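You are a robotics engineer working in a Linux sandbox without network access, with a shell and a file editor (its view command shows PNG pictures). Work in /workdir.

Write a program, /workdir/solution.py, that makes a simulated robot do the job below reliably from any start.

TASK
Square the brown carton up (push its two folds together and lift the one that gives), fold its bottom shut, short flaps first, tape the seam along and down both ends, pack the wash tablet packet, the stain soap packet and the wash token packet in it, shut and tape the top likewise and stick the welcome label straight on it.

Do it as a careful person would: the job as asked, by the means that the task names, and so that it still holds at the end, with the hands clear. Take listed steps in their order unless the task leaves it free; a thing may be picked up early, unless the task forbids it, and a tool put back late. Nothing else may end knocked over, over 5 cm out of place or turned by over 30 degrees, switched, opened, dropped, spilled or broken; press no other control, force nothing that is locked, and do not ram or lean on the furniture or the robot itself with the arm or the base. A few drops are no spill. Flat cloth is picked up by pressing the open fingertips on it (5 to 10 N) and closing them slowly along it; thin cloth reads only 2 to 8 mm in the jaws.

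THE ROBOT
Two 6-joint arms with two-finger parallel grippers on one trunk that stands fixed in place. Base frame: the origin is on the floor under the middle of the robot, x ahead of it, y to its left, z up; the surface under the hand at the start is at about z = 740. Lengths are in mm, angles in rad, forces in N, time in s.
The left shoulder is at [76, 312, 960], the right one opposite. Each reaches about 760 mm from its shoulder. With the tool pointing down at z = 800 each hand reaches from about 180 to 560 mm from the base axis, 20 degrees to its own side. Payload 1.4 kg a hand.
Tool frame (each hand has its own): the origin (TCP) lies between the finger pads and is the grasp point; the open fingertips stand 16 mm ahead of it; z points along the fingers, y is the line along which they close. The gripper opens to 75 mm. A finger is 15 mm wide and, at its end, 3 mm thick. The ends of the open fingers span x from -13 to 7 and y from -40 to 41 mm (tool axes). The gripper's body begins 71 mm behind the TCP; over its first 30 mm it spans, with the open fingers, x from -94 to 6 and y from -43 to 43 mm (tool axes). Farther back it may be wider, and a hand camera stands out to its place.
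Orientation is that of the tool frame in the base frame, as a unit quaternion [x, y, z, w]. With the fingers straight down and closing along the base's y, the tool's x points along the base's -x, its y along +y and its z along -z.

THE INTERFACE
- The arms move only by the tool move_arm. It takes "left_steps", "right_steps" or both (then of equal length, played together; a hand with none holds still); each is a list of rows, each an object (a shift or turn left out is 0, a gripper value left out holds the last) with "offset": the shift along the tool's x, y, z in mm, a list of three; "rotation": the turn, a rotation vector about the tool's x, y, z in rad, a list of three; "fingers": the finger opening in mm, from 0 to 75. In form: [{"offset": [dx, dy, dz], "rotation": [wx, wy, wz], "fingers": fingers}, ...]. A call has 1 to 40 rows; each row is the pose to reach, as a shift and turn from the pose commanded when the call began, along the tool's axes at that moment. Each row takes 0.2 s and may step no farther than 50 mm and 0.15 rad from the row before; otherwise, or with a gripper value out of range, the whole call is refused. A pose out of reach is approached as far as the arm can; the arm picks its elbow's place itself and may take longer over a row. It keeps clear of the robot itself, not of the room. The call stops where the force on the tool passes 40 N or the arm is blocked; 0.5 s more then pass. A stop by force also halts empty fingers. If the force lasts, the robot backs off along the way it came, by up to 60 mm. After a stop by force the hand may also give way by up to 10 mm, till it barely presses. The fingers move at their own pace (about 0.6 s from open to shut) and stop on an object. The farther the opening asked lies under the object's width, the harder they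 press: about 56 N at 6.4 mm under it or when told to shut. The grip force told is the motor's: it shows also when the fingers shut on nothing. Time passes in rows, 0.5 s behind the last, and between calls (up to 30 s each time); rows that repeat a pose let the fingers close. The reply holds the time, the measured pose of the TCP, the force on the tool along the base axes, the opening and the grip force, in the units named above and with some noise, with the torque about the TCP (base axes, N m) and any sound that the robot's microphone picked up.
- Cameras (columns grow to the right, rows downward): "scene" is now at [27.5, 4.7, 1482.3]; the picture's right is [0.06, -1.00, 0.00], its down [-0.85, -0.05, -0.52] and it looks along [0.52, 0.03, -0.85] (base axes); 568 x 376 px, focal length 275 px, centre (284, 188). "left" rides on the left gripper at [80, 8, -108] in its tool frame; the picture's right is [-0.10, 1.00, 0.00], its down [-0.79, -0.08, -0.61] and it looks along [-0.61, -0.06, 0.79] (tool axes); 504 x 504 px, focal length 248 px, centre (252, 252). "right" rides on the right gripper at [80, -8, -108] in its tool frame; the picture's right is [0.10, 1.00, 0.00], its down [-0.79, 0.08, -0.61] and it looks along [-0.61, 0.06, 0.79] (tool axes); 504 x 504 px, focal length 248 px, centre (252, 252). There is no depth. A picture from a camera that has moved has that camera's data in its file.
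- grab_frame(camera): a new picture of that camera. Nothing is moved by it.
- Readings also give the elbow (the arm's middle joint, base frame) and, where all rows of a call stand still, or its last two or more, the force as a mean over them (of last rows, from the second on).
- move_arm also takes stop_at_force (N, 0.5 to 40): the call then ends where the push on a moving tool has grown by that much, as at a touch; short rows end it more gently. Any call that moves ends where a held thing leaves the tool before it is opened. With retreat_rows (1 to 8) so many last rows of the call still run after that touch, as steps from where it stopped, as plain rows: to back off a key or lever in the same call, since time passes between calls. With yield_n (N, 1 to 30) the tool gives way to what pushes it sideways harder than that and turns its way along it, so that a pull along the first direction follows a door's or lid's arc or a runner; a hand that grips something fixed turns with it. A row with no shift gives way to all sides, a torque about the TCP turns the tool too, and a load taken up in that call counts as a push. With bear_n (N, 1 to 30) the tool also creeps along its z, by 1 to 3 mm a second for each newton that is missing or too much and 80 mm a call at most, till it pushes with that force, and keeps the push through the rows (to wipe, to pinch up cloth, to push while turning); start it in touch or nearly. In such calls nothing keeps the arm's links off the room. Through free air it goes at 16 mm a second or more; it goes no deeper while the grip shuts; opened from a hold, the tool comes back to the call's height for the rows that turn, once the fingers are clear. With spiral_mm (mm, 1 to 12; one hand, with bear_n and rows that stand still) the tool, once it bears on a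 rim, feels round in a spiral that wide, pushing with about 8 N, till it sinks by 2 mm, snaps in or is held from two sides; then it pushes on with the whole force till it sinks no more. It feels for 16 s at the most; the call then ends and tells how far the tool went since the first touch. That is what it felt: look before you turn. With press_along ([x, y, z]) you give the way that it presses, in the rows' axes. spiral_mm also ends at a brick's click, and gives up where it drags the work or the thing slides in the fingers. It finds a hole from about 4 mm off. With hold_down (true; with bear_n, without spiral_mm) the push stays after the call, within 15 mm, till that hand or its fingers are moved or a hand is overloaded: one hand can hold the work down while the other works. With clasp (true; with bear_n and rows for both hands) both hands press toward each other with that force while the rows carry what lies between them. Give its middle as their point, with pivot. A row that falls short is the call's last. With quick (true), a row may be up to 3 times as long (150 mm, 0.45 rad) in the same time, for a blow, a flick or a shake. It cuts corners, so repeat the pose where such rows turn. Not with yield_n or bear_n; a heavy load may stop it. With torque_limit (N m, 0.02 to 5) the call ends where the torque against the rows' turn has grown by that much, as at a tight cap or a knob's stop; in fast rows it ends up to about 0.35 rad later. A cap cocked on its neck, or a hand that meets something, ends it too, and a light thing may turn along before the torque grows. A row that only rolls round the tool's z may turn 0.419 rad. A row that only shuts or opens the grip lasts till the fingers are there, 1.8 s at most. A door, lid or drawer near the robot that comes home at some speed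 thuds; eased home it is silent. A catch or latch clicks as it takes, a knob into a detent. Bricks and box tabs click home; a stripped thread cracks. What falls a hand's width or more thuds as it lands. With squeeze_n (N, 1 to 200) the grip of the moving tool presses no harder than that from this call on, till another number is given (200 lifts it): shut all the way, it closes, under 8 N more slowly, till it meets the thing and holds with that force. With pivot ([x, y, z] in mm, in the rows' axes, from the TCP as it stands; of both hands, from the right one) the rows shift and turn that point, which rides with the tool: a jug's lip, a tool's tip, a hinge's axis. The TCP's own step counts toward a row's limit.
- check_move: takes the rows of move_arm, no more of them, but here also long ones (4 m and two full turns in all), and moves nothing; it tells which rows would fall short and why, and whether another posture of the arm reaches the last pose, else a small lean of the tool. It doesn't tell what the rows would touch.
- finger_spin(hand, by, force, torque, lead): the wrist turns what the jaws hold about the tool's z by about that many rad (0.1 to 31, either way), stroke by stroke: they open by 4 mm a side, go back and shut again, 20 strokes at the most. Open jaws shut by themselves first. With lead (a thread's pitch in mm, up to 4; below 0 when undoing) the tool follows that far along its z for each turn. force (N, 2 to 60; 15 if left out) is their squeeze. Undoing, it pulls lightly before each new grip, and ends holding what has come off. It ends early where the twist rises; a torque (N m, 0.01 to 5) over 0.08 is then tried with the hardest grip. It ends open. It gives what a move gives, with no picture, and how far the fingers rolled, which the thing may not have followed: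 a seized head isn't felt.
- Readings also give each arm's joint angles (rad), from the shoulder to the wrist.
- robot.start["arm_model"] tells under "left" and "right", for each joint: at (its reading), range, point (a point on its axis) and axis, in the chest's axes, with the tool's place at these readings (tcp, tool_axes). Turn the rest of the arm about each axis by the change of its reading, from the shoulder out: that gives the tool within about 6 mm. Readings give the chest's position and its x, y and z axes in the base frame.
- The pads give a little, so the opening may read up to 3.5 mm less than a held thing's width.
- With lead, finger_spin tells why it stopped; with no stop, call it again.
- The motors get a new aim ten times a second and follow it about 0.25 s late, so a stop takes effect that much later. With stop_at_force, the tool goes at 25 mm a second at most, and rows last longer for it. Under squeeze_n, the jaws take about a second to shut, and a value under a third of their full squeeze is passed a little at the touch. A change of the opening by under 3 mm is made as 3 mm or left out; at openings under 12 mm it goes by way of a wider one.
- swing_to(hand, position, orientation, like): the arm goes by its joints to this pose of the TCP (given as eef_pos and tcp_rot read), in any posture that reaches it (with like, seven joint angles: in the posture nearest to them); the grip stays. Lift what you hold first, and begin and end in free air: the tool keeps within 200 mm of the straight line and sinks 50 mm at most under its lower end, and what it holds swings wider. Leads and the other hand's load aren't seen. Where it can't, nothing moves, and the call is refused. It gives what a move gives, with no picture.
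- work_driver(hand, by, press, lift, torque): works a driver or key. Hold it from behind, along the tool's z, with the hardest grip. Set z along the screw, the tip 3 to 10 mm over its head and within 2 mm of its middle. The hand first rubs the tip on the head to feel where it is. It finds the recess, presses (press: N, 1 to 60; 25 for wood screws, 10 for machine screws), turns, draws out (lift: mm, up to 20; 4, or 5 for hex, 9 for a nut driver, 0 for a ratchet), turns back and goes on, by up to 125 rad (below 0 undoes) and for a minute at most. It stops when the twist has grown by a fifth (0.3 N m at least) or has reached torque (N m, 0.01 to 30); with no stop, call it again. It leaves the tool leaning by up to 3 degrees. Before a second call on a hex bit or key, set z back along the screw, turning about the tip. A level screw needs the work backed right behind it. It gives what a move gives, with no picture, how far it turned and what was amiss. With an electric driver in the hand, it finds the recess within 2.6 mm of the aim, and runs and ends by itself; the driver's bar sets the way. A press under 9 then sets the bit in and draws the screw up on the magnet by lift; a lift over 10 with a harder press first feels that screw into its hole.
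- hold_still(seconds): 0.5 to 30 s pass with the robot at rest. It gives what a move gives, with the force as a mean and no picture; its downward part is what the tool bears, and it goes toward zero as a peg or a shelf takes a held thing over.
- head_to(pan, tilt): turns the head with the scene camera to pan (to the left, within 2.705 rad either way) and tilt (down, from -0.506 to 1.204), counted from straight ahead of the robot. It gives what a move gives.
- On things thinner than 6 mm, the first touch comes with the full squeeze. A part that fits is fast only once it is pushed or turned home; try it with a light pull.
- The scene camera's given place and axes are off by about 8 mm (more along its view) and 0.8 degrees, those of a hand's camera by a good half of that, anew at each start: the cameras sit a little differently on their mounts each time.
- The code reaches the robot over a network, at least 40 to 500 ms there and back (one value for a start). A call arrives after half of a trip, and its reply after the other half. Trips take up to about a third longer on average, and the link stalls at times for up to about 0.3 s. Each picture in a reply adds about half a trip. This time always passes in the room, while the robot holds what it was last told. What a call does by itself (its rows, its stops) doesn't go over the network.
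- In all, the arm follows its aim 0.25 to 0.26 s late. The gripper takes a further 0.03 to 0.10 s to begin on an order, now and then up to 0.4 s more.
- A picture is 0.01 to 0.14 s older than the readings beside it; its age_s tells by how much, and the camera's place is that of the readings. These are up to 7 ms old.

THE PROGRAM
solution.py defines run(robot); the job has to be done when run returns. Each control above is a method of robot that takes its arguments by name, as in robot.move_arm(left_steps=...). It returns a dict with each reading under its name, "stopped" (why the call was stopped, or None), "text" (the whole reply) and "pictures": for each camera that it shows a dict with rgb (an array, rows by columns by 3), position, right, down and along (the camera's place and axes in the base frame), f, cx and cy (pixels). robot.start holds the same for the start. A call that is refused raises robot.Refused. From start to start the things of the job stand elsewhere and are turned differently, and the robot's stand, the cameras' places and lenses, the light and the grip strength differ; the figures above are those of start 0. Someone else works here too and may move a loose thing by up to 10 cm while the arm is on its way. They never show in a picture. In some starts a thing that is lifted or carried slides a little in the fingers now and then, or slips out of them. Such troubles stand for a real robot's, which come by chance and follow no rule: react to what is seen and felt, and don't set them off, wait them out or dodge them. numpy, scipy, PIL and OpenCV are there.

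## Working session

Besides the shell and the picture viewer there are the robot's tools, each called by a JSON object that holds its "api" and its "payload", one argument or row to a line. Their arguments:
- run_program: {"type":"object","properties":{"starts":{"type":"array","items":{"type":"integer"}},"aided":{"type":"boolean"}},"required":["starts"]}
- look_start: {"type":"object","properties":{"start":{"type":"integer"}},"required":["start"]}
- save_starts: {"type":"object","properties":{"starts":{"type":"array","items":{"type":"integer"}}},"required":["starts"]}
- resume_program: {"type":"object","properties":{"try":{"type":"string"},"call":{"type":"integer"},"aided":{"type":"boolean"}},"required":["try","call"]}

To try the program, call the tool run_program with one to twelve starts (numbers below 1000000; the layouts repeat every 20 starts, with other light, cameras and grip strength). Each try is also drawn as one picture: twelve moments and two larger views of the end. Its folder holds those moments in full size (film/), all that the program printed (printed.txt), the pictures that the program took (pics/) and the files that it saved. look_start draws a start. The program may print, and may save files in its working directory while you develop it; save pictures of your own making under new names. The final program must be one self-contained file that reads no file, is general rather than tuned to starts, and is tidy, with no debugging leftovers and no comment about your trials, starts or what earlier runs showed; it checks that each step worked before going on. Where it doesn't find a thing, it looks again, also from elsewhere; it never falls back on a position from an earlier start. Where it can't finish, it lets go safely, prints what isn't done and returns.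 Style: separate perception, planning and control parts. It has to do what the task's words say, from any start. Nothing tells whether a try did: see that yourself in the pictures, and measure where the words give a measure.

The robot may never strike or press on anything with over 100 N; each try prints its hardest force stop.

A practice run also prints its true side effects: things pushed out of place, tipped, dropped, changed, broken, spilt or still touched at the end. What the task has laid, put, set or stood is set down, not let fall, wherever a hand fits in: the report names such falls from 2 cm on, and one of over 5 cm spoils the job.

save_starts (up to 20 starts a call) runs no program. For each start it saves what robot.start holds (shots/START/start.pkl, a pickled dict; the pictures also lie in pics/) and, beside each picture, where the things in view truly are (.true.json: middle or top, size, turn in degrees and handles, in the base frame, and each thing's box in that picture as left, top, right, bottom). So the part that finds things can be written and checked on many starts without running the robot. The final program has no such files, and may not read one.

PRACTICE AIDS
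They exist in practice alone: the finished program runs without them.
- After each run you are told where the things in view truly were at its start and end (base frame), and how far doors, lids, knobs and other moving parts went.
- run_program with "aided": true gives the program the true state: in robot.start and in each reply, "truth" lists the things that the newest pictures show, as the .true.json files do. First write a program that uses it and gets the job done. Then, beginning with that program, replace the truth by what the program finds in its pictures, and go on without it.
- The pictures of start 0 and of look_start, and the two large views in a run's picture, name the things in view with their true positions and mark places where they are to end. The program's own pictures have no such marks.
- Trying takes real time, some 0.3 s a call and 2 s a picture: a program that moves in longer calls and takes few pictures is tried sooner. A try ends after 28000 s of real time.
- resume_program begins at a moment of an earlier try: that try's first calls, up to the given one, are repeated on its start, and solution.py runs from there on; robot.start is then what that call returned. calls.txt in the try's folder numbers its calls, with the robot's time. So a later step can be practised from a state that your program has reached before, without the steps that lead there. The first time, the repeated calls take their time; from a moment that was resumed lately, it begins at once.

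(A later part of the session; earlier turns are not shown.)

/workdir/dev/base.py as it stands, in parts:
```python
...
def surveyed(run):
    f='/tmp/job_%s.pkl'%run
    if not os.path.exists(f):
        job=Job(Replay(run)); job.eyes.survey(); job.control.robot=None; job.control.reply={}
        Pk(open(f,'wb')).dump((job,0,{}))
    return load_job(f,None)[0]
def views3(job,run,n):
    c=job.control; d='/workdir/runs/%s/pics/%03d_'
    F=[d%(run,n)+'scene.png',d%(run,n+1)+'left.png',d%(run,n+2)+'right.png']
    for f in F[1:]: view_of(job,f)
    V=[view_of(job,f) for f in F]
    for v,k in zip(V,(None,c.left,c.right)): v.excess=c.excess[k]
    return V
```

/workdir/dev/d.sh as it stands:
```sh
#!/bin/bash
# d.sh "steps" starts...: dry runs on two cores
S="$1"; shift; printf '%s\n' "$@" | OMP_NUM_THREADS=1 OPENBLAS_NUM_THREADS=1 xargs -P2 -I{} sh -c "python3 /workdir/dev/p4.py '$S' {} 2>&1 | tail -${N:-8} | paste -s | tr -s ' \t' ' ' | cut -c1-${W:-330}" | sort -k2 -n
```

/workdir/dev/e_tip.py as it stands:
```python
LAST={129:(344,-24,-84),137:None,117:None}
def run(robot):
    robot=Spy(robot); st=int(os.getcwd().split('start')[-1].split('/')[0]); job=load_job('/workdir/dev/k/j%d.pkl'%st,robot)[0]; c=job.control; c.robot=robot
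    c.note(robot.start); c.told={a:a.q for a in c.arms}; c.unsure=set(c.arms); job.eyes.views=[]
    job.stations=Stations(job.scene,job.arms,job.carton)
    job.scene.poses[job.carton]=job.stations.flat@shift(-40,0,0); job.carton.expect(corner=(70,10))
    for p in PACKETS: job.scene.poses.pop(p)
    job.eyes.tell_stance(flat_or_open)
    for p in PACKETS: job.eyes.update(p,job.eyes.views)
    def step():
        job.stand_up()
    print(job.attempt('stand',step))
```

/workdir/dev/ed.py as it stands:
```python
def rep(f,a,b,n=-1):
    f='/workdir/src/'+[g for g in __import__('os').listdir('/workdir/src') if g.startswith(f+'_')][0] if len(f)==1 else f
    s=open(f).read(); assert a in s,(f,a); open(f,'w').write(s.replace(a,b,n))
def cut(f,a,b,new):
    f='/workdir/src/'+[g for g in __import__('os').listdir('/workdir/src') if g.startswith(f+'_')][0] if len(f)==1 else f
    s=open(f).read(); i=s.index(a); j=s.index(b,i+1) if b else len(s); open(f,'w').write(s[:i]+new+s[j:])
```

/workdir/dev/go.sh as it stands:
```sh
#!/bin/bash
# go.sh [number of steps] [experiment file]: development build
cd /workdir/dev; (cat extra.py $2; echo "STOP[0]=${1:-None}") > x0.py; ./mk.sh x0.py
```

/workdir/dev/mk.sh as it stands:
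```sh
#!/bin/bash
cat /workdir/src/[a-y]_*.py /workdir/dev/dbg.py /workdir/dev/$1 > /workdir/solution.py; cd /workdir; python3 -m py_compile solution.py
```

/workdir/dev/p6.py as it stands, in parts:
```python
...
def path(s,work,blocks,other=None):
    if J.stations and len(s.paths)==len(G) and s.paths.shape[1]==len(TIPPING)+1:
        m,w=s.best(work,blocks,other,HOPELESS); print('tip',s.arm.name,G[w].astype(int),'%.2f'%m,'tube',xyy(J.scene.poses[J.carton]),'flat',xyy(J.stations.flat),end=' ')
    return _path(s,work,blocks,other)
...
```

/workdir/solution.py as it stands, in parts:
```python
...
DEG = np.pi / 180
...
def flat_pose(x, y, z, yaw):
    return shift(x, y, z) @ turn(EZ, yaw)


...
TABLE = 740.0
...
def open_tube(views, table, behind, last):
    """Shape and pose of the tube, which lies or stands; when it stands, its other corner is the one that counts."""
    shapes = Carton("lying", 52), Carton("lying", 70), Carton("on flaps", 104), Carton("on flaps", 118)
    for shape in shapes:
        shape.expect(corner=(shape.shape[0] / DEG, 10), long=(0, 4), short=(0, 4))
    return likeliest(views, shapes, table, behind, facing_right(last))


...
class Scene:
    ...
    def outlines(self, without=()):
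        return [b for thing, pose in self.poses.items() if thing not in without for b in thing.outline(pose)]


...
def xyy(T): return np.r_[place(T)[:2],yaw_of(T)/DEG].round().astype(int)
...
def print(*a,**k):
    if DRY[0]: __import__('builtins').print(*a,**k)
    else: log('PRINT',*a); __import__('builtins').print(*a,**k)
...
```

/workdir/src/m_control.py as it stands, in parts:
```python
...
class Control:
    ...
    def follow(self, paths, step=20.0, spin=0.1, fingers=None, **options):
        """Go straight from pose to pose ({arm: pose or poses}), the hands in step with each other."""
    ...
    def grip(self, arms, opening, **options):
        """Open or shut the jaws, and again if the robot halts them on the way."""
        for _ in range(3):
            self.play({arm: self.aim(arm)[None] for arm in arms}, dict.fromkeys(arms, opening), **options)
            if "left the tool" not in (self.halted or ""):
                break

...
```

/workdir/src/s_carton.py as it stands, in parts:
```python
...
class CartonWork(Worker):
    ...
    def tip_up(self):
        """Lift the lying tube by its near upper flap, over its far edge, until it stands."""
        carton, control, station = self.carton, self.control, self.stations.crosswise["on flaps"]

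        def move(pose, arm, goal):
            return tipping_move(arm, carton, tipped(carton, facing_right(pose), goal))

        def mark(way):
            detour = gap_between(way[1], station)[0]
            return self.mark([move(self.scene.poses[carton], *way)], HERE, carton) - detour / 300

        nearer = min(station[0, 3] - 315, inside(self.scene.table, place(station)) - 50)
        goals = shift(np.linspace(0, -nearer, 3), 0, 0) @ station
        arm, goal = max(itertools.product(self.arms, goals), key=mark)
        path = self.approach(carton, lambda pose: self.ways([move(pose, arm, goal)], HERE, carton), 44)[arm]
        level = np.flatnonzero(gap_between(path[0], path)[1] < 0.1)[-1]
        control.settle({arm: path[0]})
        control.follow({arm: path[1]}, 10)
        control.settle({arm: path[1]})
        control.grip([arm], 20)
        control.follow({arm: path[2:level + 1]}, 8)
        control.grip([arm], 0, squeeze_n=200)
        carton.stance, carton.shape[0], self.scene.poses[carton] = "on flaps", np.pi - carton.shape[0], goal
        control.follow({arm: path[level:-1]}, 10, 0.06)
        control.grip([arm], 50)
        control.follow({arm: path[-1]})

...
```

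{"api": "resume_program", "payload": {
  "try": "136_start129",
  "call": 112,
  "aided": true
}}

```text
start 129: the program ran to its end; ended at 225 s after 22 calls; force stops 0; side effects: none; picture: runs/141_start129/film.png
truly, at the start (base frame, mm): brown carton middle [343.0, 38.0, 742.0], turned -77.0 degrees; wash tablet packet middle [454.0, 390.0, 758.0], turned 51.0 degrees; brown carton inside top [299.0, 29.0, 818.0], turned -77.0 degrees; stain soap packet middle [581.0, 218.0, 755.0], turned -74.0 degrees; wash token packet middle [429.0, 257.0, 755.0], turned 173.0 degrees; welcome label middle [575.0, -240.0, 815.0], turned -100.0 degrees; brown carton back bottom flap middle [289.0, -127.0, 751.0], turned to 0.0 degrees (shut 90.0, open 0.0); brown carton front bottom flap middle [256.0, 19.0, 742.0], turned to 0.0 degrees (shut 90.0, open 0.0); brown carton back wall middle [376.0, -108.0, 751.0], turned to 178.0 degrees (shut 90.0, open 0.0); brown carton left bottom flap middle [252.0, 54.0, 748.0], turned to 0.0 degrees (shut 90.0, open 0.0); brown carton left wall middle [335.0, 73.0, 748.0], turned to 2.0 degrees (shut 90.0, open 0.0); brown carton left top flap middle [418.0, 91.0, 748.0], turned to 0.0 degrees (shut 90.0, open 0.0); brown carton back top flap middle [462.0, -88.0, 751.0], turned to 0.0 degrees (shut 90.0, open 0.0); brown carton front top flap middle [429.0, 58.0, 742.0], turned to 0.0 degrees (shut 90.0, open 0.0); label feeder middle [601.0, -245.0, 777.0], turned -100.0 degrees
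truly, at the end (base frame, mm): brown carton middle [385.0, 146.0, 866.0], turned -95.0 degrees; wash tablet packet middle [454.0, 390.0, 758.0], turned 51.0 degrees; brown carton inside top [462.0, 140.0, 911.0], turned -95.0 degrees; stain soap packet middle [530.0, 258.0, 755.0], turned -72.0 degrees; wash token packet middle [316.0, 356.0, 755.0], turned 174.0 degrees; welcome label middle [575.0, -240.0, 815.0], turned -100.0 degrees; brown carton front bottom flap middle [386.0, 146.0, 955.0], turned to 0.6 degrees (shut 90.0, open 0.0); brown carton left bottom flap middle [455.0, 209.0, 951.0], turned to -0.0 degrees (shut 90.0, open 0.0); brown carton left wall middle [455.0, 209.0, 866.0], turned to 54.2 degrees (shut 90.0, open 0.0); brown carton front top flap middle [386.0, 146.0, 778.0], turned to 1.3 degrees (shut 90.0, open 0.0); brown carton left top flap middle [455.0, 209.0, 782.0], turned to -1.4 degrees (shut 90.0, open 0.0); brown carton right bottom flap middle [434.0, -14.0, 951.0], turned to -0.2 degrees (shut 90.0, open 0.0); red tape gun middle [454.0, -474.0, 769.0], turned -15.0 degrees; brown carton back bottom flap middle [503.0, 49.0, 955.0], turned to 0.2 degrees (shut 90.0, open 0.0); brown carton right wall middle [434.0, -14.0, 866.0], turned to 54.2 degrees (shut 90.0, open 0.0); brown carton back wall middle [503.0, 49.0, 866.0], turned to 125.8 degrees (shut 90.0, open 0.0)
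truly, parts that move: brown carton back bottom flap turns from 90 (shut) to 0 (open) degrees: 0 at the start, -4.1 to 0.6 on the way, 0.2 at the end; brown carton front bottom flap turns from 90 (shut) to 0 (open) degrees: 0 at the start, 0 to 0.6 on the way, 0.6 at the end; brown carton back wall turns from 90 (shut) to 0 (open) degrees: 178 at the start, 56.3 to 178 on the way, 125.8 at the end; brown carton left bottom flap turns from 90 (shut) to 0 (open) degrees: 0 at the start, 0 to 0 on the way, -0 at the end; brown carton left wall turns from 90 (shut) to 0 (open) degrees: 2 at the start, 2 to 123.7 on the way, 54.2 at the end; brown carton left top flap turns from 90 (shut) to 0 (open) degrees: 0 at the start, -1.4 to 2.2 on the way, -1.4 at the end; brown carton back top flap turns from 90 (shut) to 0 (open) degrees: 0 at the start, 0 to 0.6 on the way, 0.6 at the end; brown carton front top flap turns from 90 (shut) to 0 (open) degrees: 0 at the start, 0 to 1.3 on the way, 1.3 at the end
True
```

```bash
cat /workdir/runs/141_start129/log.txt | cut -c1-170
```

```text
STANCE lying [64. -0. -0. -0. -0.] [345 -25 -84] (array([341. , -23. , 810.7]), np.float64(0.0))
SEE #3 wash tablet packet 1.93 [458 391  50] err [ 4.5  1.  -0.9]
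SEE #3 stain soap packet 1.95 [534 258 109] err [3.8 0.5 0.8]
SEE #3 wash token packet 1.91 [323 358 173] err [ 6.6  1.8 -0.7]
STEP tip_up
   #6 t201 l [215 -98 902] lag [ 0 -2  2] F [ 0 -1  2] w 44.3 m0.81
      box [341 -23 -84] z811 tilt0 up90 W63 
SEE #8 carton 1.87 [344 -22 -85] [63  0  0  0  0] err [ 3.1  0.8 -0.9] z811 W63 
   #9 t203 l [216 -93 897] lag [-2 -2 -3] F [ 0 -5 -1] w 44.3 m0.79
   #10 t204 l [215 -92 900] lag [-1 -1 -2] F [ 0 -1 -1] w 44.3 m0.77
   #11 t206 l [ 243 -120  874] lag [-1  2  0] F [ 0  2 -1] w 44.3 m0.85
   #12 t207 l [ 244 -123  874] lag [-1  1  1] F [-1  2 -1] w 44.3 m0.84
   #13 t209 l [ 245 -125  873] lag [ 0 -1  1] F [ 0  0 -1] w 20.2 m0.84
      box [341 -26 -84] z809 tilt0 up90 W61 
   #14 t216 l [ 410 -107 1001] lag [-2  0 -1] F [ 0  0 -1] w 20.2 m0.59
      box [437 -13 -75] z870 tilt35 up125 W63 
   #15 t217 l [ 410 -107 1002] lag [-2 -1  0] F [-1  0  0] w 2.5 m0.60
      box [443 -10 -80] z873 tilt37 up127 W62 BB=-4
   #16 t220 l [ 398  -31 1000] lag [ 16 -19  28] F [ 1 -1  5] w 2.5 m0.43
      box [375  80 -91] z871 tilt10 up170 W32 
   #17 t221 l [386 -17 976] lag [ 3 -5  4] F [0 0 1] w 50.0 m0.44
      box [377  93 -92] z877 tilt16 up164 W47 
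   #18 t223 l [ 381  -13 1027] lag [-2 -1  0] F [-2  1 -2] w 50.0 m0.31
      box [431  97 -93] z869 tilt2 up178 W53 
   #19 t225 l [ 289  307 1012] lag [0 4 0] F [2 1 2] w 50.0 m0.14
      box [444  98 -95] z866 tilt0 up180 W54 
STANCE on flaps [126.   3.  -2.   0.   2.] [448  94 -95] (array([444.2,  97.6, 866.3]), np.float64(-1.0))
PRINT True
```

```bash
cd /workdir/dev; python3 - <<'E'
from ed import *
rep('s','''        control.grip([arm], 20)
        control.follow({arm: path[2:level + 1]}, 8)
''','''        control.grip([arm], 26)
        control.grip([arm], 0, squeeze_n=2)     # lightly, so that the flap does not bend
        control.follow({arm: path[2:level + 1]}, 8)
''')
E
./go.sh None e_tip.py
```

```text
(no output)
```

{"api": "resume_program", "payload": {
  "try": "136_start129",
  "call": 112,
  "aided": true
}}

```text
start 129: the program ran to its end; ended at 229 s after 24 calls; force stops 0; side effects: none; picture: runs/142_start129/film.png
truly, at the start (base frame, mm): brown carton middle [343.0, 38.0, 742.0], turned -77.0 degrees; wash tablet packet middle [454.0, 390.0, 758.0], turned 51.0 degrees; brown carton inside top [299.0, 29.0, 818.0], turned -77.0 degrees; stain soap packet middle [581.0, 218.0, 755.0], turned -74.0 degrees; wash token packet middle [429.0, 257.0, 755.0], turned 173.0 degrees; welcome label middle [575.0, -240.0, 815.0], turned -100.0 degrees; brown carton back bottom flap middle [289.0, -127.0, 751.0], turned to 0.0 degrees (shut 90.0, open 0.0); brown carton front bottom flap middle [256.0, 19.0, 742.0], turned to 0.0 degrees (shut 90.0, open 0.0); brown carton back wall middle [376.0, -108.0, 751.0], turned to 178.0 degrees (shut 90.0, open 0.0); brown carton left bottom flap middle [252.0, 54.0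, 748.0], turned to 0.0 degrees (shut 90.0, open 0.0); brown carton left wall middle [335.0, 73.0, 748.0], turned to 2.0 degrees (shut 90.0, open 0.0); brown carton left top flap middle [418.0, 91.0, 748.0], turned to 0.0 degrees (shut 90.0, open 0.0); brown carton back top flap middle [462.0, -88.0, 751.0], turned to 0.0 degrees (shut 90.0, open 0.0); brown carton front top flap middle [429.0, 58.0, 742.0], turned to 0.0 degrees (shut 90.0, open 0.0); label feeder middle [601.0, -245.0, 777.0], turned -100.0 degrees
truly, at the end (base frame, mm): brown carton middle [271.0, 129.0, 866.0], turned -91.0 degrees; wash tablet packet middle [454.0, 390.0, 758.0], turned 51.0 degrees; brown carton inside top [348.0, 128.0, 911.0], turned -91.0 degrees; stain soap packet middle [530.0, 258.0, 755.0], turned -72.0 degrees; wash token packet middle [316.0, 356.0, 755.0], turned 174.0 degrees; welcome label middle [575.0, -240.0, 815.0], turned -100.0 degrees; brown carton left bottom flap middle [333.0, 193.0, 951.0], turned to 0.0 degrees (shut 90.0, open 0.0); brown carton front bottom flap middle [271.0, 129.0, 955.0], turned to 0.6 degrees (shut 90.0, open 0.0); brown carton left wall middle [333.0, 193.0, 866.0], turned to 50.9 degrees (shut 90.0, open 0.0); brown carton left top flap middle [334.0, 194.0, 782.0], turned to -1.4 degrees (shut 90.0, open 0.0); brown carton right bottom flap middle [328.0, -30.0, 951.0], turned to -0.0 degrees (shut 90.0, open 0.0); brown carton front top flap middle [272.0, 129.0, 778.0], turned to 1.5 degrees (shut 90.0, open 0.0); brown carton back bottom flap middle [389.0, 34.0, 955.0], turned to 1.4 degrees (shut 90.0, open 0.0); brown carton right wall middle [328.0, -30.0, 866.0], turned to 50.9 degrees (shut 90.0, open 0.0); brown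 carton back wall middle [390.0, 34.0, 866.0], turned to 129.1 degrees (shut 90.0, open 0.0); red tape gun middle [454.0, -474.0, 769.0], turned -15.0 degrees
truly, parts that move: brown carton back bottom flap turns from 90 (shut) to 0 (open) degrees: 0 at the start, -0.5 to 2.2 on the way, 1.4 at the end; brown carton front bottom flap turns from 90 (shut) to 0 (open) degrees: 0 at the start, 0 to 0.6 on the way, 0.6 at the end; brown carton back wall turns from 90 (shut) to 0 (open) degrees: 178 at the start, 116.7 to 178 on the way, 129.1 at the end; brown carton left bottom flap turns from 90 (shut) to 0 (open) degrees: 0 at the start, 0 to 0 on the way, 0 at the end; brown carton left wall turns from 90 (shut) to 0 (open) degrees: 2 at the start, 2 to 63.3 on the way, 50.9 at the end; brown carton left top flap turns from 90 (shut) to 0 (open) degrees: 0 at the start, -1.4 to 1.4 on the way, -1.4 at the end; brown carton back top flap turns from 90 (shut) to 0 (open) degrees: 0 at the start, -0.1 to 0 on the way, -0.1 at the end; brown carton front top flap turns from 90 (shut) to 0 (open) degrees: 0 at the start, 0 to 1.5 on the way, 1.5 at the end
True
```

```bash
cd /workdir/runs; cat $(ls -dt *_start129 | head -1)/log.txt | cut -c1-170 | tail -n +8
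```

```text
SEE #8 carton 1.83 [344 -22 -85] [63  0  0  0  0] err [ 3.1  0.7 -1. ] z811 W63 
   #9 t205 l [215 -93 896] lag [-3 -2 -4] F [0 0 0] w 44.3 m0.78
   #10 t206 l [215 -92 902] lag [-2 -1 -2] F [-1 -1 -1] w 44.3 m0.77
   #11 t207 l [214 -92 902] lag [-2 -1  0] F [ 0 -1  0] w 44.3 m0.77
   #12 t209 l [ 242 -120  872] lag [-2  2 -1] F [0 1 0] w 44.3 m0.84
   #13 t209 l [ 245 -122  874] lag [-1  2 -1] F [0 1 0] w 44.3 m0.84
   #14 t211 l [ 245 -124  875] lag [-1  0  0] F [-1  1  0] w 26.3 m0.84
      box [341 -24 -84] z810 tilt0 up90 W63 
   #15 t212 l [ 245 -124  875] lag [-1 -1  1] F [0 0 1] w 19.8 m0.84
      box [342 -25 -84] z810 tilt0 up90 W62 
   #16 t219 l [ 409 -106 1000] lag [-3  1 -3] F [-1  1  0] w 2.9 m0.59
      box [427  -5 -84] z874 tilt44 up136 W54 
   #17 t220 l [ 409 -106 1000] lag [-3  1 -3] F [-1  1  0] w 2.9 m0.59
   #18 t224 l [392 -19 981] lag [ 7 -5  9] F [-3  1 -1] w 2.9 m0.42
      box [331  82 -91] z866 tilt0 up180 W50 BB=2
   #19 t225 l [387 -16 975] lag [ 2 -2  3] F [-1 -1  0] w 49.7 m0.42
      box [331  82 -91] z866 tilt0 up180 W51 
   #20 t226 l [ 384  -13 1027] lag [-1  1  0] F [-2  0 -2] w 49.7 m0.28
   #21 t229 l [ 293  306 1013] lag [4 3 0] F [1 0 2] w 49.7 m0.16
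      box [330  81 -91] z866 tilt0 up180 W51 
STANCE on flaps [128.   6.  -3.  -1.   0.] [335  80 -91] (array([330.5,  81.5, 866.3]), np.float64(-1.0))
PRINT True
```

```bash
cd /workdir/dev; sed -i 's/        job.stand_up()/        job.stand_up(); job.crosswise(); job.true_up()/' e_tip.py; ./go.sh None e_tip.py; grep -h "STANCE on flaps" /workdir/runs/*/log.txt | awk '{print $4}' | tr -d '[' | sort -n | uniq -c | tr '\n' ';' | tr -s ' '
```

```text
 53 90.; 1 102.; 1 103.; 5 104.; 5 105.; 3 106.; 6 107.; 7 108.; 1 109.; 4 110.; 4 112.; 1 113.; 1 114.; 2 115.; 2 116.; 2 117.; 2 118.; 1 119.; 2 120.; 2 121.; 1 124.; 1 126.; 1 128.; 2 328; 1 329; 1 342; 2 343; 1 373; 1 382; 4 383; 6 384; 6 385; 2 386; 3 387; 2 388; 2 389; 3 390; 1 391; 1 393; 1 399; 1 400; 1 432; 1 439;
```

{"api": "resume_program", "payload": {
  "try": "136_start137",
  "call": 266,
  "aided": true
}}

```text
start 137: the program ran to its end; ended at 475 s after 45 calls; force stops 0; side effects: none; picture: runs/143_start137/film.png
truly, at the start (base frame, mm): brown carton middle [419.0, 190.0, 742.0], turned -68.0 degrees; wash tablet packet middle [661.0, 489.0, 758.0], turned -91.0 degrees; brown carton inside top [378.0, 173.0, 818.0], turned -68.0 degrees; stain soap packet middle [718.0, 378.0, 755.0], turned 92.0 degrees; wash token packet middle [619.0, 268.0, 755.0], turned 148.0 degrees; welcome label middle [607.0, -177.0, 815.0], turned -66.0 degrees; brown carton left bottom flap middle [327.0, 190.0, 748.0], turned to 0.0 degrees (shut 90.0, open 0.0); brown carton left wall middle [406.0, 223.0, 748.0], turned to 2.0 degrees (shut 90.0, open 0.0); brown carton back bottom flap middle [394.0, 18.0, 751.0], turned to 0.0 degrees (shut 90.0, open 0.0); brown carton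 front bottom flap middle [337.0, 156.0, 742.0], turned to 0.0 degrees (shut 90.0, open 0.0); brown carton left top flap middle [484.0, 255.0, 748.0], turned to 0.0 degrees (shut 90.0, open 0.0); brown carton front top flap middle [501.0, 224.0, 742.0], turned to 0.0 degrees (shut 90.0, open 0.0); brown carton back wall middle [476.0, 51.0, 751.0], turned to 178.0 degrees (shut 90.0, open 0.0); brown carton back top flap middle [558.0, 85.0, 751.0], turned to 0.0 degrees (shut 90.0, open 0.0); label feeder middle [631.0, -167.0, 777.0], turned -66.0 degrees
truly, at the end (base frame, mm): brown carton middle [290.0, -45.0, 866.0], turned -82.0 degrees; wash tablet packet middle [545.0, 473.0, 758.0], turned -88.0 degrees; brown carton inside top [366.0, -35.0, 911.0], turned -82.0 degrees; stain soap packet middle [708.0, 375.0, 755.0], turned 93.0 degrees; wash token packet middle [510.0, 389.0, 755.0], turned 146.0 degrees; welcome label middle [607.0, -177.0, 815.0], turned -66.0 degrees; brown carton right bottom flap middle [381.0, -145.0, 951.0], turned to -0.0 degrees (shut 90.0, open 0.0); brown carton left bottom flap middle [352.0, 77.0, 951.0], turned to 0.1 degrees (shut 90.0, open 0.0); brown carton right wall middle [381.0, -145.0, 866.0], turned to 90.2 degrees (shut 90.0, open 0.0); brown carton front bottom flap middle [291.0, -45.0, 955.0], turned to 0.6 degrees (shut 90.0, open 0.0); brown carton left wall middle [351.0, 77.0, 866.0], turned to 90.2 degrees (shut 90.0, open 0.0); brown carton right top flap middle [381.0, -145.0, 782.0], turned to 0.2 degrees (shut 90.0, open 0.0); brown carton back bottom flap middle [441.0, -24.0, 955.0], turned to 1.4 degrees (shut 90.0, open 0.0); brown carton left top flap middle [351.0, 77.0, 782.0], turned to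 0.0 degrees (shut 90.0, open 0.0); brown carton back wall middle [442.0, -24.0, 866.0], turned to 89.8 degrees (shut 90.0, open 0.0); brown carton front top flap middle [291.0, -45.0, 778.0], turned to 1.1 degrees (shut 90.0, open 0.0)
truly, parts that move: brown carton left bottom flap turns from 90 (shut) to 0 (open) degrees: 0 at the start, 0 to 0.2 on the way, 0.1 at the end; brown carton left wall turns from 90 (shut) to 0 (open) degrees: 2 at the start, 2 to 135 on the way, 90.2 at the end; brown carton back bottom flap turns from 90 (shut) to 0 (open) degrees: 0 at the start, 0 to 2.1 on the way, 1.4 at the end; brown carton front bottom flap turns from 90 (shut) to 0 (open) degrees: 0 at the start, 0 to 0.6 on the way, 0.6 at the end; brown carton left top flap turns from 90 (shut) to 0 (open) degrees: 0 at the start, 0 to 5.2 on the way, 0 at the end; brown carton front top flap turns from 90 (shut) to 0 (open) degrees: 0 at the start, 0 to 1.9 on the way, 1.1 at the end; brown carton back wall turns from 90 (shut) to 0 (open) degrees: 178 at the start, 45 to 178 on the way, 89.8 at the end; brown carton back top flap turns from 90 (shut) to 0 (open) degrees: 0 at the start, -1.3 to 0.5 on the way, 0.4 at the end
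True
```

```bash
cd /workdir/runs; cat $(ls -dt *_start137 | head -1)/log.txt | cut -c1-150 | grep -v "^   #.* r " | head -70
```

```text
STANCE lying [77. -0. -0. -0. -0.] [364   4 -97] (array([372.5,  -0.9, 816.8]), np.float64(0.0))
SEE #3 wash tablet packet 1.87 [521 472  90] err [-23.6  -0.9  -1.7]
SEE #3 stain soap packet 1.87 [690 385  94] err [-17.7  10.4   0.7]
SEE #3 wash token packet 2.00 [496 398 142] err [-14.4   9.1  -4.5]
STEP tip_up
      box [372  -1 -97] z817 tilt0 up90 W78 
SEE #8 carton 1.86 [362   4 -97] [78  0  0  0  0] err [-10.    5.2   0.6] z817 W78 
      box [373  -1 -98] z817 tilt0 up90 W78 
      box [460  -8 -98] z881 tilt44 up136 W74 
      box [371 -23 -90] z866 tilt0 up180 W69 BB=2
      box [372 -23 -90] z866 tilt0 up180 W69 
STANCE on flaps [111.   4.  -1.  -3.   2.] [364 -18 -90] (array([371.5, -23.5, 866.4]), np.float64(-1.0))
STEP true_up
   #28 t453 l [ 369   93 1017] lag [-2  2 -3] F [-2  2 -2] w 49.6 m0.54
      box [372 -23 -90] z866 tilt0 up180 W69 FT=2
      box [371 -24 -90] z866 tilt0 up180 W69 FT=2
SEE #32 carton 1.69 [365 -17 -90] [111   5  -1  -2   1] err [-6.   6.5  0. ] z866 W69 FT=2
   #33 t460 l [372  91 965] lag [-1  0  1] F [ 2 -1  1] w 49.6 m0.64
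   #34 t460 l [375  93 964] lag [0 1 1] F [ 0 -1  0] w 49.6 m0.65
   #35 t461 l [373  92 963] lag [-1  1  0] F [-2  2 -1] w 49.6 m0.64
   #36 t462 l [374  92 964] lag [0 1 0] F [0 0 0] w 2.5 m0.64
      box [372 -23 -90] z867 tilt0 up180 W68 
   #37 t465 l [384  85 964] lag [-1  2  0] F [-1  2  0] w 2.5 m0.56
      box [381 -33 -91] z867 tilt0 up180 W99 
   #38 t466 l [384  84 965] lag [0 1 1] F [ 0  1 -1] w 50.2 m0.55
      box [366 -34 -82] z866 tilt0 up180 W90 
   #39 t468 l [ 384   83 1019] lag [0 0 0] F [-3  2 -3] w 50.2 m0.39
   #40 t470 l [ 305  302 1011] lag [ 1  0 -1] F [1 0 1] w 50.2 m0.29
SEE #44 carton 1.81 [358 -31 -81] [90  4  0  0  0] err [-8.   3.7  0.9] z866 W90 
CK true_up 45
PRINT True
```

```bash
cd /workdir/src; cat n_stroke.py u_tape.py v_label.py
```

```text
class Stroke:
    """Leads the tape gun's roller round the carton; its touches correct the lane, and the tape's sounds are counted."""

    def __init__(self, control, lane):
        self.control, self.arm, self.lane = control, control.right, lane
        self.roller = Contact(self.arm, carry(inv(self.arm.grip), ROLLER))
        self.first_sound = len(control.sounds)

    def pose(self, along, up, slope):
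        return self.lane @ gun_in_lane(along, up, slope) @ self.arm.grip

    def at(self):
        return carry(inv(self.lane), self.roller.at())

    def heard(self, sound):
        return " ".join(self.control.sounds[self.first_sound:]).count(sound)

    def roll(self, along, up, slope, push=(0, 0), feel=10.0, gain=0.6):
        """Lead the roller to a place; where it pushes, it keeps to the surface that it has met."""
        goal, force = np.array([along, 0.0, up]), np.array([push[0], 0.0, push[1]])
        normal = unit(force + 1e-9) * np.any(force)
        goal += normal * np.clip((self.at() - goal) @ normal, -feel, feel)
        easing, hold = np.any(self.roller.normal) and not np.any(force), self.control.aim(self.arm.other)
        command = self.roller.command(self.pose(goal[0], goal[2], slope), self.lane[:3, :3] @ force)
        try:
            self.control.follow({self.arm: command}, 15 if easing else 6)
            self.roller.learn(gain)
        except Trouble:
            if not easing or "blocked" not in (self.control.halted or ""):      # an arm that only sheds its push can seem blocked
                raise
            self.control.follow({self.arm.other: hold}, 10)
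        if (self.at() - [along, 0, up]) @ normal > 22:
            raise Trouble("the carton gave way under the tape gun")

    def stick(self, along, up, slope, way):
        """Press the roller on an end wall until the tape is heard to stick. Returns the push to go on with."""
        before = self.heard("rip")
        self.roll(along, up, slope, (2.5 * way, 0), feel=0)
        for force in (4, 5, 6, 7):
            self.roll(along, up, slope, (force * way, 0))
            if self.heard("rip") > before:
                break
        return max(ROLLING_FORCE, force + 0.5) * way, 0

    def up_far_end(self):
        for _ in range(2):
            self.roll(-END - 20, -START_DEPTH, 95)
        push = self.stick(-END, -START_DEPTH, 95, 1)
        self.lane = self.lane @ shift(np.clip(self.at()[0] + END - 1, -15, 15), 0, 0)
        for up, slope in ((-22, 94), (-13, 92), (-5, 91)):
            self.roll(-END, up, slope, push)
        self.roll(-END, -2, 90)
        for _ in range(3):
            self.roll(-END + 2, 17, 90)
            if self.at()[2] > 13:
                break
        for _ in range(4):
            self.roll(-102, 15, 88, (0, -1), feel=0, gain=0.8)
            if self.at()[0] > -107:
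                break
        for force in (ROLLING_FORCE, 9):
            self.roll(-102, 12, 88, (0, -force))

    def down_near_end(self):
        self.lane = self.lane @ shift(0, 0, np.clip(self.at()[2] + 1 - ROLLER_RADIUS, -10, 10))
        self.roll(END - 12, 13, 40, gain=0.3)
        self.roll(END + 4, 6, 39, gain=0.5)
        for _ in range(4):
            self.roll(END + 7, -14, 38, gain=0.7)
            if self.at()[2] < -9:
                break
        push = self.stick(END, -13, 38, -1)
        for up in (-23, -33, -CUT_DEPTH, -CUT_DEPTH):
            self.roll(END, up, 38, push)

    def cut(self):
        """Tip the gun against the near end until its blade is heard to cut, and take it away."""
        before = self.heard("snap")
        for slope in range(44, 75, 6):
            self.roll(END, -CUT_DEPTH, slope, (-ROLLING_FORCE, 0))
            if self.heard("snap") > before:
                break
        self.roll(END + 30, -38, 55)


class TapeWork(CartonWork):
    """Taping a seam."""

    def tape_seam(self):
        """Tape the upper seam; a second strip goes over one that was heard to fail."""
        carton = self.carton
        if not self.right.holding:
            self.fold_shut()
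            self.fetch_gun()
        try:
            sound = self.lay_strip() or self.lay_strip()
            self.put_back(self.right)
            self.eyes.locate(carton)
            if not seam_taped(self.eyes.views, self.scene.poses[carton] @ carton.middle()):
                raise Trouble("the tape does not cover the seam")
        except Trouble:
            carton.expect(long=(65, 25))
            raise
        if not sound:
            raise Trouble("the tape does not reach down both ends in one piece")

    def fetch_gun(self):
        """Take the gun in the grip for taping; it has to be turned round on the table for that."""
        arm, scene = self.right, self.scene
        if self.mark([wielding_move(arm)], scene.poses[GUN], GUN) < -0.5:
            getting_there = functools.partial(self.carrying_mark, arm, GUN)
            self.carry_low(arm, GUN, regrip_spot(arm, scene, self.stations.taken, getting_there))
            self.eyes.confirm(GUN, [arm])
        path = self.approach(GUN, lambda pose: self.ways([wielding_move(arm)], pose, GUN), GUN.opening)[arm]
        self.take(arm, GUN, path[1])
        self.eyes.note_grip(arm)
        self.control.follow({arm: path[0]}, 10)

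    def return_gun(self):
        home = self.taken_from[GUN][0]
        for _ in range(3):
            if np.less(gap_between(self.scene.poses[GUN], home), (15, 0.15)).all():
                return
            self.carry_low(self.right, GUN, home)
            self.eyes.confirm(GUN, [self.right])
        raise Trouble("the tape gun is not back in its place")

    def hold_flaps_down(self):
        """Press both long flaps flat with the left hand's fingers astride the seam."""
        carton, control, arm = self.carton, self.control, self.left
        astride = taping_moves(self.arms)[1]
        path = self.approach_carton([astride], facing_ahead, OPEN)[arm]
        fingers = Contact(arm)
        control.settle({arm: path[0]}, 3)
        control.follow({arm: shift(0, 0, 35) @ path[1]}, 10)
        control.follow({arm: fingers.command(shift(0, 0, 15) @ path[1], -8 * EZ)}, 6, fingers={arm: (OPEN, 50)})
        for force in (12, 12, HOLDING_FORCE):
            fingers.learn()
            control.follow({arm: fingers.command(path[1], -force * EZ)}, 6)
        carton.expect(long=(89, 2))
        self.eyes.glance(carton, [arm])

    def shift_hold(self, move):
        """Take the left hand to another hold on the carton while the roller holds it."""
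        control, left = self.control, self.left
        path = move.path(facing_ahead(self.scene.poses[self.carton]) @ self.carton.middle(), self.around(self.carton))
        control.lift([left], 40)
        control.travel(left, path[0], 0, step=25)
        control.follow({left: path[1]}, 10)
        control.follow({left: left.pressing(path[1], -move.push * EZ)}, 8)

    def check_grip(self):
        """Allow for a little sliding of the gun in the fingers; after more, it has to be laid down and taken anew."""
        arm, meant = self.right, self.right.grip
        self.eyes.gauge_grip(arm)
        if gap_between(meant, arm.grip)[1] > 11 * DEG:
            if arm.margin(hovering(self.taken_from[GUN][-1] @ arm.grip[None], 70)).min() < 0.1:
                arm.grip = blend(meant, arm.grip, 0.3)
            raise Trouble("the tape gun has slid in the fingers")

    def lay_strip(self):
        """Lay a strip up the far end, along the seam and down the near end, and cut it. True if it sounded right."""
        carton, control, (left, right) = self.carton, self.control, self.arms
        self.hold_flaps_down()
        lane = facing_ahead(self.scene.poses[carton]) @ carton.middle() @ LANE
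        beside, behind = taping_moves(self.arms)[2:]
        control.travel(right, lane @ gun_in_lane(*STROKE[0]) @ right.grip, step=25)
        self.check_grip()
        stroke = Stroke(control, lane)
        for _ in range(2):
            stroke.roll(*STROKE[0])
        stroke.up_far_end()
        if not stroke.heard("rip"):
            raise Trouble("the tape does not stick")
        self.shift_hold(beside)
        for along in np.linspace(-90, 106, 12):
            stroke.roll(*on_top(along), (0, -ROLLING_FORCE))
        self.shift_hold(behind)
        along_top = stroke.heard("rip")
        stroke.down_near_end()
        sound = stroke.heard("rip") > along_top and not stroke.heard("snap")
        stroke.cut()
        control.lift([left], 50)
        control.travel(left, rest_pose(left))
        return sound

class LabelWork(CartonWork):
    """Putting the label on the shut carton."""
    roll = None             # of the right hand about its fingers, from the feeder to the carton
    amend = np.eye(4)       # of the pinch, after the fingers have missed the label or caught its feeder
    label_place = None      # on the carton, once the label has been laid there

    def stick_label(self):
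        if self.label_place is None or self.label_on_feeder():
            if not self.right.holding:
                self.place_for_label()
                self.peel_label(self.roll)
            self.lay_label(self.roll)
        self.smooth_label()

    def place_for_label(self):
        """Slide the carton to where a hand that has peeled the label off can lay it on."""
        carton, poses = self.carton, self.scene.poses
        spot, self.roll = labelling_spot(self.arms, carton, self.scene)
        for _ in range(5):
            goal = nearest_like(spot, poses[carton])
            if np.less(gap_between(poses[carton], goal), (20, 0.1)).all():
                break
            self.slide(goal, 9)
        if label_spot(self.arms, poses[carton] @ carton.middle(), self.roll, self.around(carton))[0] <= HOPELESS:
            raise Trouble("the carton is not where the label can be laid on it")

    def peel_label(self, roll):
        """Pinch the label's end, led by the hand's own camera, and draw it off the feeder."""
        control, arm = self.control, self.right
        path = self.approach(LABEL, lambda pose: self.ways([peeling_move(arm, roll)], pose, LABEL), LABEL_OPENING)[arm]
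        label = self.scene.poses[LABEL]
        path = self.amend @ inv(label) @ path
        for pose in path[:2]:
            control.follow({arm: label @ pose}, 8)
            seen = sighted(control.view(arm), FEEDER, label)
            label = label if seen is None else seen
            control.settle({arm: label @ pose}, 1.2)
        lifting = label @ blend(path[1], path[2], np.linspace(0.2, 1, 5)) @ inv(label @ path[1])
        control.play({arm: lifting @ control.aim(arm)}, {arm: (LABEL_OPENING, 6)}, squeeze_n=200)
        control.follow({arm: label @ path[2]}, 5, fingers={arm: 6})
        control.grip([arm], 0)
        if arm.width > 1.5:
            control.grip([arm], LABEL_OPENING)
            self.amend = shift(0, -3, 3) @ self.amend
            raise Trouble("the fingers have caught the feeder")
        control.follow({arm: label @ path[3:]}, 8)
        arm.holding, arm.grip = PEELED, label_pinch(BITE - LABEL.size[1] / 2, 0, -DROOP, roll)
        if self.label_on_feeder():
            arm.holding, self.amend = None, shift(0, 4, 0) @ self.amend
            raise Trouble("the label has stayed on its feeder")

    def label_on_feeder(self):
        self.eyes.stand_back(rest_pose)
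        return colour_share([self.control.view()], carry(self.scene.poses[LABEL], LABEL_FACE), ["white"]) > 0.5

    def lay_label(self, roll):
        """Lay the label on the carton, and pin it there with the left hand while the right one lets go."""
        carton, control, (left, right) = self.carton, self.control, self.arms
        on_carton = []

        def plan(pose):
            best = label_spot(self.arms, pose @ carton.middle(), roll, self.around(carton))[1]
            on_carton.append(inv(pose) @ best)
            return self.ways([laying_move(right, roll)], best, carton)

        path = self.approach(carton, plan, None)[right]
        spot = self.scene.poses[carton] @ on_carton[-1]
        pin = pinning_move(left).path(spot, self.around(carton), letting_go(right, path))
        control.settle({right: path[0]})
        right.holding, self.label_place = None, on_carton[-1]
        control.follow({right: control.corrected(right, path[1])}, 6)
        control.follow({right: path[2:6]}, 5)
        control.travel(left, pin[0], 0)
        try:
            control.follow({left: dabs(left, pin[1:-1], 7)[:-1]}, 8)
        except Trouble:         # only the last press is needed for letting go
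            control.lift([left], 15)
            control.follow({left: dabs(left, pin[-2:-1], 7)[:-1]}, 8)
        control.follow({right: shift(0, 0, 5) @ path[5]}, 3, fingers={right: (0, 12)})
        control.follow({right: path[6]}, 5)
        control.lift([left], 45)

    def find_label(self):
        """The label's pose on the carton."""
        carton, scene = self.carton, self.scene
        self.eyes.locate(carton)
        spot = scene.poses[carton] @ self.label_place
        top = bounds(carton).carried(scene.poses[carton]).corners()[:, :2]
        found = find(self.eyes.views, PEELED, top, scene.outlines([carton]), spot)
        if found is None or colour_share(self.eyes.views, carry(found[0], LABEL_FACE), ["white"]) < 0.3:
            raise Trouble("the label is not on the carton")
        return found[0]

    def smooth_label(self):
        """Press the whole label down, from its middle outward, and see that it lies straight."""
        arm, control = self.left, self.control
        spots = [(x, y, 0) for x in (0, -26, 26) for y in np.linspace(49, -49, 7)]
        path = dabbing_move(arm, spots).path(self.find_label(), self.around(self.carton), arm.other.balls())
        control.travel(arm, path[0], 0)
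        control.follow({arm: np.r_[dabs(arm, path[1:-1], 7), path[-1:]]}, 8)
        askew = wrap(yaw_of(self.find_label()) - yaw_of(self.scene.poses[self.carton]), np.pi / 2)
        if abs(askew) > 8 * DEG:
            print("The label lies %.0f degrees askew." % abs(askew / DEG))


def dabs(arm, poses, force):
    """Commands that press the fingertips down at one pose after the other."""
    above, pressed = shift(0, 0, 12) @ poses, arm.pressing(poses, -force * EZ)
    return np.stack([above, above, pressed, pressed, pressed, above], 1).reshape(-1, 4, 4)
```

```bash
cd /workdir/dev; cat > t_129b.py <<'E'
from base import *
run='136_start129'; job=surveyed(run); sc=job.scene; behind=sc.outlines([job.carton])
for n in (153,184):
    V=views3(job,run,n)
    for last in (flat_pose(335,80,TABLE,-np.pi/2),flat_pose(385,80,TABLE,-np.pi/2),flat_pose(416,0,TABLE,-1.24),flat_pose(449,6,TABLE,-2.84)):
        s,p=open_tube(V,sc.table,behind,last); print(n,xyy(last),s.stance,(s.shape/DEG).round(),xyy(p))
E
python3 t_129b.py 2>&1 | tail -8; N=3 W=200 ./d.sh 20 10 12; python3 tidy.py; python3 lint.py ../solution.py; wc ../solution.py; grep -n "lightly" -B6 -A8 ../solution.py
```

```text
153 [335  80 -90] lying [56.  2. -2. -1. -2.] [472 -16 -73]
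153 [385  80 -90] lying [56.  2. -2. -1. -2.] [472 -16 -73]
153 [416   0 -71] lying [56.  2. -2. -1. -2.] [472 -16 -73]
153 [ 449    6 -163] lying [56.  2. -2. -1. -2.] [472 -16 -73]
184 [335  80 -90] lying [56.  1. -2. -1. -2.] [474 -14 -74]
184 [385  80 -90] lying [56.  1. -2. -1. -2.] [474 -14 -74]
184 [416   0 -71] lying [56.  1. -2. -1. -2.] [474 -14 -74]
184 [ 449    6 -163] lying [56.  1. -2. -1. -2.] [474 -14 -74]
 gun [ 433 -402 7] [ 470 -425 52] FAIL stick the label on the label is not on the carton find_label<smooth_label<stick_label<<module> calls 427
 gun [ 501 -535 -4] [ 470 -550 41] FAIL stick the label on the label is not on the carton find_label<smooth_label<stick_label<<module> calls 445
3090 lines; left long:
unused outline {'change'}
unused reshape {'change'}
unused carry_low {'pose'}
unused drag_packet {'pose'}
never used run
['    r, g, b = np.moveaxis(np.log(rgb + 12), -1, 0)', '    return np.dstack([tone(rgb), 0.6 * np.log(np.maximum(rgb[..., 0] - rgb[..., 1], 0) + 12)])', 'def flat_or_open(views, table, behind, last):']
  3089  19345 158023 ../solution.py
2543-        path = self.approach(carton, lambda pose: self.ways([move(pose, arm, goal)], HERE, carton), 44)[arm]
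2544-        level = np.flatnonzero(gap_between(path[0], path)[1] < 0.1)[-1]
2545-        control.settle({arm: path[0]})
2546-        control.follow({arm: path[1]}, 10)
2547-        control.settle({arm: path[1]})
2548-        control.grip([arm], 26)
2549:        control.grip([arm], 0, squeeze_n=2)     # lightly, so that the flap does not bend
2550-        control.follow({arm: path[2:level + 1]}, 8)
2551-        control.grip([arm], 0, squeeze_n=200)
2552-        carton.stance, carton.shape[0], self.scene.poses[carton] = "on flaps", np.pi - carton.shape[0], goal
2553-        control.follow({arm: path[level:-1]}, 10, 0.06)
2554-        control.grip([arm], 50)
2555-        control.follow({arm: path[-1]})
2556-
2557-    def turn_over(self):
```

```bash
cd /workdir/dev; cp ../solution.py ../solution_tidy.py; ./go.sh None e_tip.py
```

```text
(no output)
```

{"api": "resume_program", "payload": {
  "try": "136_start129",
  "call": 131,
  "aided": true
}}

```text
start 129: the program ran to its end; ended at 240 s after 28 calls; force stops 0; side effects: none; picture: runs/144_start129/film.png
truly, at the start (base frame, mm): brown carton middle [343.0, 38.0, 742.0], turned -77.0 degrees; wash tablet packet middle [454.0, 390.0, 758.0], turned 51.0 degrees; brown carton inside top [299.0, 29.0, 818.0], turned -77.0 degrees; stain soap packet middle [581.0, 218.0, 755.0], turned -74.0 degrees; wash token packet middle [429.0, 257.0, 755.0], turned 173.0 degrees; welcome label middle [575.0, -240.0, 815.0], turned -100.0 degrees; brown carton back bottom flap middle [289.0, -127.0, 751.0], turned to 0.0 degrees (shut 90.0, open 0.0); brown carton front bottom flap middle [256.0, 19.0, 742.0], turned to 0.0 degrees (shut 90.0, open 0.0); brown carton back wall middle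 [376.0, -108.0, 751.0], turned to 178.0 degrees (shut 90.0, open 0.0); brown carton left bottom flap middle [252.0, 54.0, 748.0], turned to 0.0 degrees (shut 90.0, open 0.0); brown carton left wall middle [335.0, 73.0, 748.0], turned to 2.0 degrees (shut 90.0, open 0.0); brown carton left top flap middle [418.0, 91.0, 748.0], turned to 0.0 degrees (shut 90.0, open 0.0); brown carton back top flap middle [462.0, -88.0, 751.0], turned to 0.0 degrees (shut 90.0, open 0.0); brown carton front top flap middle [429.0, 58.0, 742.0], turned to 0.0 degrees (shut 90.0, open 0.0); label feeder middle [601.0, -245.0, 777.0], turned -100.0 degrees
truly, at the end (base frame, mm): brown carton middle [456.0, 26.0, 742.0], turned -72.0 degrees; wash tablet packet middle [454.0, 390.0, 758.0], turned 51.0 degrees; stain soap packet middle [530.0, 258.0, 755.0], turned -72.0 degrees; wash token packet middle [316.0, 356.0, 755.0], turned 174.0 degrees; welcome label middle [575.0, -240.0, 815.0], turned -100.0 degrees; brown carton back bottom flap middle [396.0, -80.0, 870.0], turned to 0.8 degrees (shut 90.0, open 0.0); brown carton right bottom flap middle [421.0, -145.0, 805.0], turned to -0.1 degrees (shut 90.0, open 0.0); brown carton left bottom flap middle [354.0, 67.0, 807.0], turned to 0.1 degrees (shut 90.0, open 0.0); brown carton left wall middle [435.0, 93.0, 807.0], turned to 56.4 degrees (shut 90.0, open 0.0); brown carton back wall middle [481.0, -53.0, 870.0], turned to 123.6 degrees (shut 90.0, open 0.0); red tape gun middle [454.0, -474.0, 769.0], turned -15.0 degrees; brown carton right wall middle [502.0, -120.0, 805.0], turned to 56.4 degrees (shut 90.0, open 0.0); brown carton left top flap middle [516.0, 118.0, 807.0], turned to 0.7 degrees (shut 90.0, open 0.0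); label feeder middle [601.0, -245.0, 777.0], turned -100.0 degrees; brown carton right top flap middle [583.0, -94.0, 805.0], turned to -0.0 degrees (shut 90.0, open 0.0); brown carton back top flap middle [566.0, -26.0, 870.0], turned to 0.1 degrees (shut 90.0, open 0.0)
truly, parts that move: brown carton back bottom flap turns from 90 (shut) to 0 (open) degrees: 0 at the start, -1.1 to 0.8 on the way, 0.8 at the end; brown carton front bottom flap turns from 90 (shut) to 0 (open) degrees: 0 at the start, 0 to 1.1 on the way, 1.1 at the end; brown carton back wall turns from 90 (shut) to 0 (open) degrees: 178 at the start, 116.9 to 178 on the way, 123.6 at the end; brown carton left bottom flap turns from 90 (shut) to 0 (open) degrees: 0 at the start, 0 to 0.1 on the way, 0.1 at the end; brown carton left wall turns from 90 (shut) to 0 (open) degrees: 2 at the start, 2 to 63.1 on the way, 56.4 at the end; brown carton left top flap turns from 90 (shut) to 0 (open) degrees: 0 at the start, 0 to 1.4 on the way, 0.7 at the end; brown carton back top flap turns from 90 (shut) to 0 (open) degrees: 0 at the start, 0 to 0.1 on the way, 0.1 at the end; brown carton front top flap turns from 90 (shut) to 0 (open) degrees: 0 at the start, 0 to 0 on the way, 0 at the end
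Trouble (stand): the right hand has no posture for the step.
Trouble (stand): the right hand has no posture for the step.
Trouble (stand): the right hand has no posture for the step.
Trouble (stand): the right hand has no posture for the step.
Trouble (stand): the right hand has no posture for the step.
Trouble (stand): the right hand has no posture for the step.
Trouble (stand): the right hand has no posture for the step.
False
```

```bash
cd /workdir/runs; cat $(ls -dt *_start129 | head -1)/log.txt | cut -c1-150 | grep -v "^   #" | head -70
```

```text
STANCE lying [57.  0. -0. -0. -0.] [472 -16 -73] (array([468.5, -13.4, 806.1]), np.float64(-0.0))
SEE #3 wash tablet packet 1.91 [459 391  50] err [ 4.9  0.5 -0.6]
SEE #3 stain soap packet 1.97 [534 258 109] err [ 4.1 -0.1  0.8]
SEE #3 wash token packet 2.00 [323 358 174] err [ 6.8  1.6 -0.1]
STEP lift_fold
RAISE the right hand has no posture for the step path:1169 < ways:2206 < <lambda>:2365 < approach:2288 < lift_fold:2365 < square_up:2357 < stand_up:24
PRINT Trouble (stand): the right hand has no posture for the step.
STEP recover
SEE #7 carton 1.83 [472 -16 -73] [56  0  0  0  0] err [ 3.4 -2.4 -0.7] z806 W56 
STEP lift_fold
RAISE the right hand has no posture for the step path:1169 < ways:2206 < <lambda>:2365 < approach:2288 < lift_fold:2365 < square_up:2357 < stand_up:24
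PRINT Trouble (stand): the right hand has no posture for the step.
STEP recover
SEE #11 carton 1.81 [472 -16 -73] [57  0  0  0  0] err [ 3.3 -2.3 -0.8] z806 W56 
STEP lift_fold
RAISE the right hand has no posture for the step path:1169 < ways:2206 < <lambda>:2365 < approach:2288 < lift_fold:2365 < square_up:2357 < stand_up:24
PRINT Trouble (stand): the right hand has no posture for the step.
STEP recover
SEE #15 carton 1.82 [472 -16 -73] [57  0  0  0  0] err [ 3.4 -2.3 -0.8] z806 W56 
STEP lift_fold
RAISE the right hand has no posture for the step path:1169 < ways:2206 < <lambda>:2365 < approach:2288 < lift_fold:2365 < square_up:2357 < stand_up:24
PRINT Trouble (stand): the right hand has no posture for the step.
STEP recover
SEE #19 carton 1.82 [472 -16 -73] [57  0  0  0  0] err [ 3.1 -2.6 -0.7] z806 W56 
STEP lift_fold
RAISE the right hand has no posture for the step path:1169 < ways:2206 < <lambda>:2365 < approach:2288 < lift_fold:2365 < square_up:2357 < stand_up:24
PRINT Trouble (stand): the right hand has no posture for the step.
STEP recover
SEE #23 carton 1.83 [472 -16 -73] [57  0  0  0  0] err [ 3.2 -2.5 -0.7] z806 W56 
STEP lift_fold
RAISE the right hand has no posture for the step path:1169 < ways:2206 < <lambda>:2365 < approach:2288 < lift_fold:2365 < square_up:2357 < stand_up:24
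PRINT Trouble (stand): the right hand has no posture for the step.
STEP recover
SEE #27 carton 1.81 [472 -16 -73] [57  0  0  0  0] err [ 3.1 -2.5 -0.8] z806 W56 
STEP lift_fold
RAISE the right hand has no posture for the step path:1169 < ways:2206 < <lambda>:2365 < approach:2288 < lift_fold:2365 < square_up:2357 < stand_up:24
PRINT Trouble (stand): the right hand has no posture for the step.
PRINT False
```

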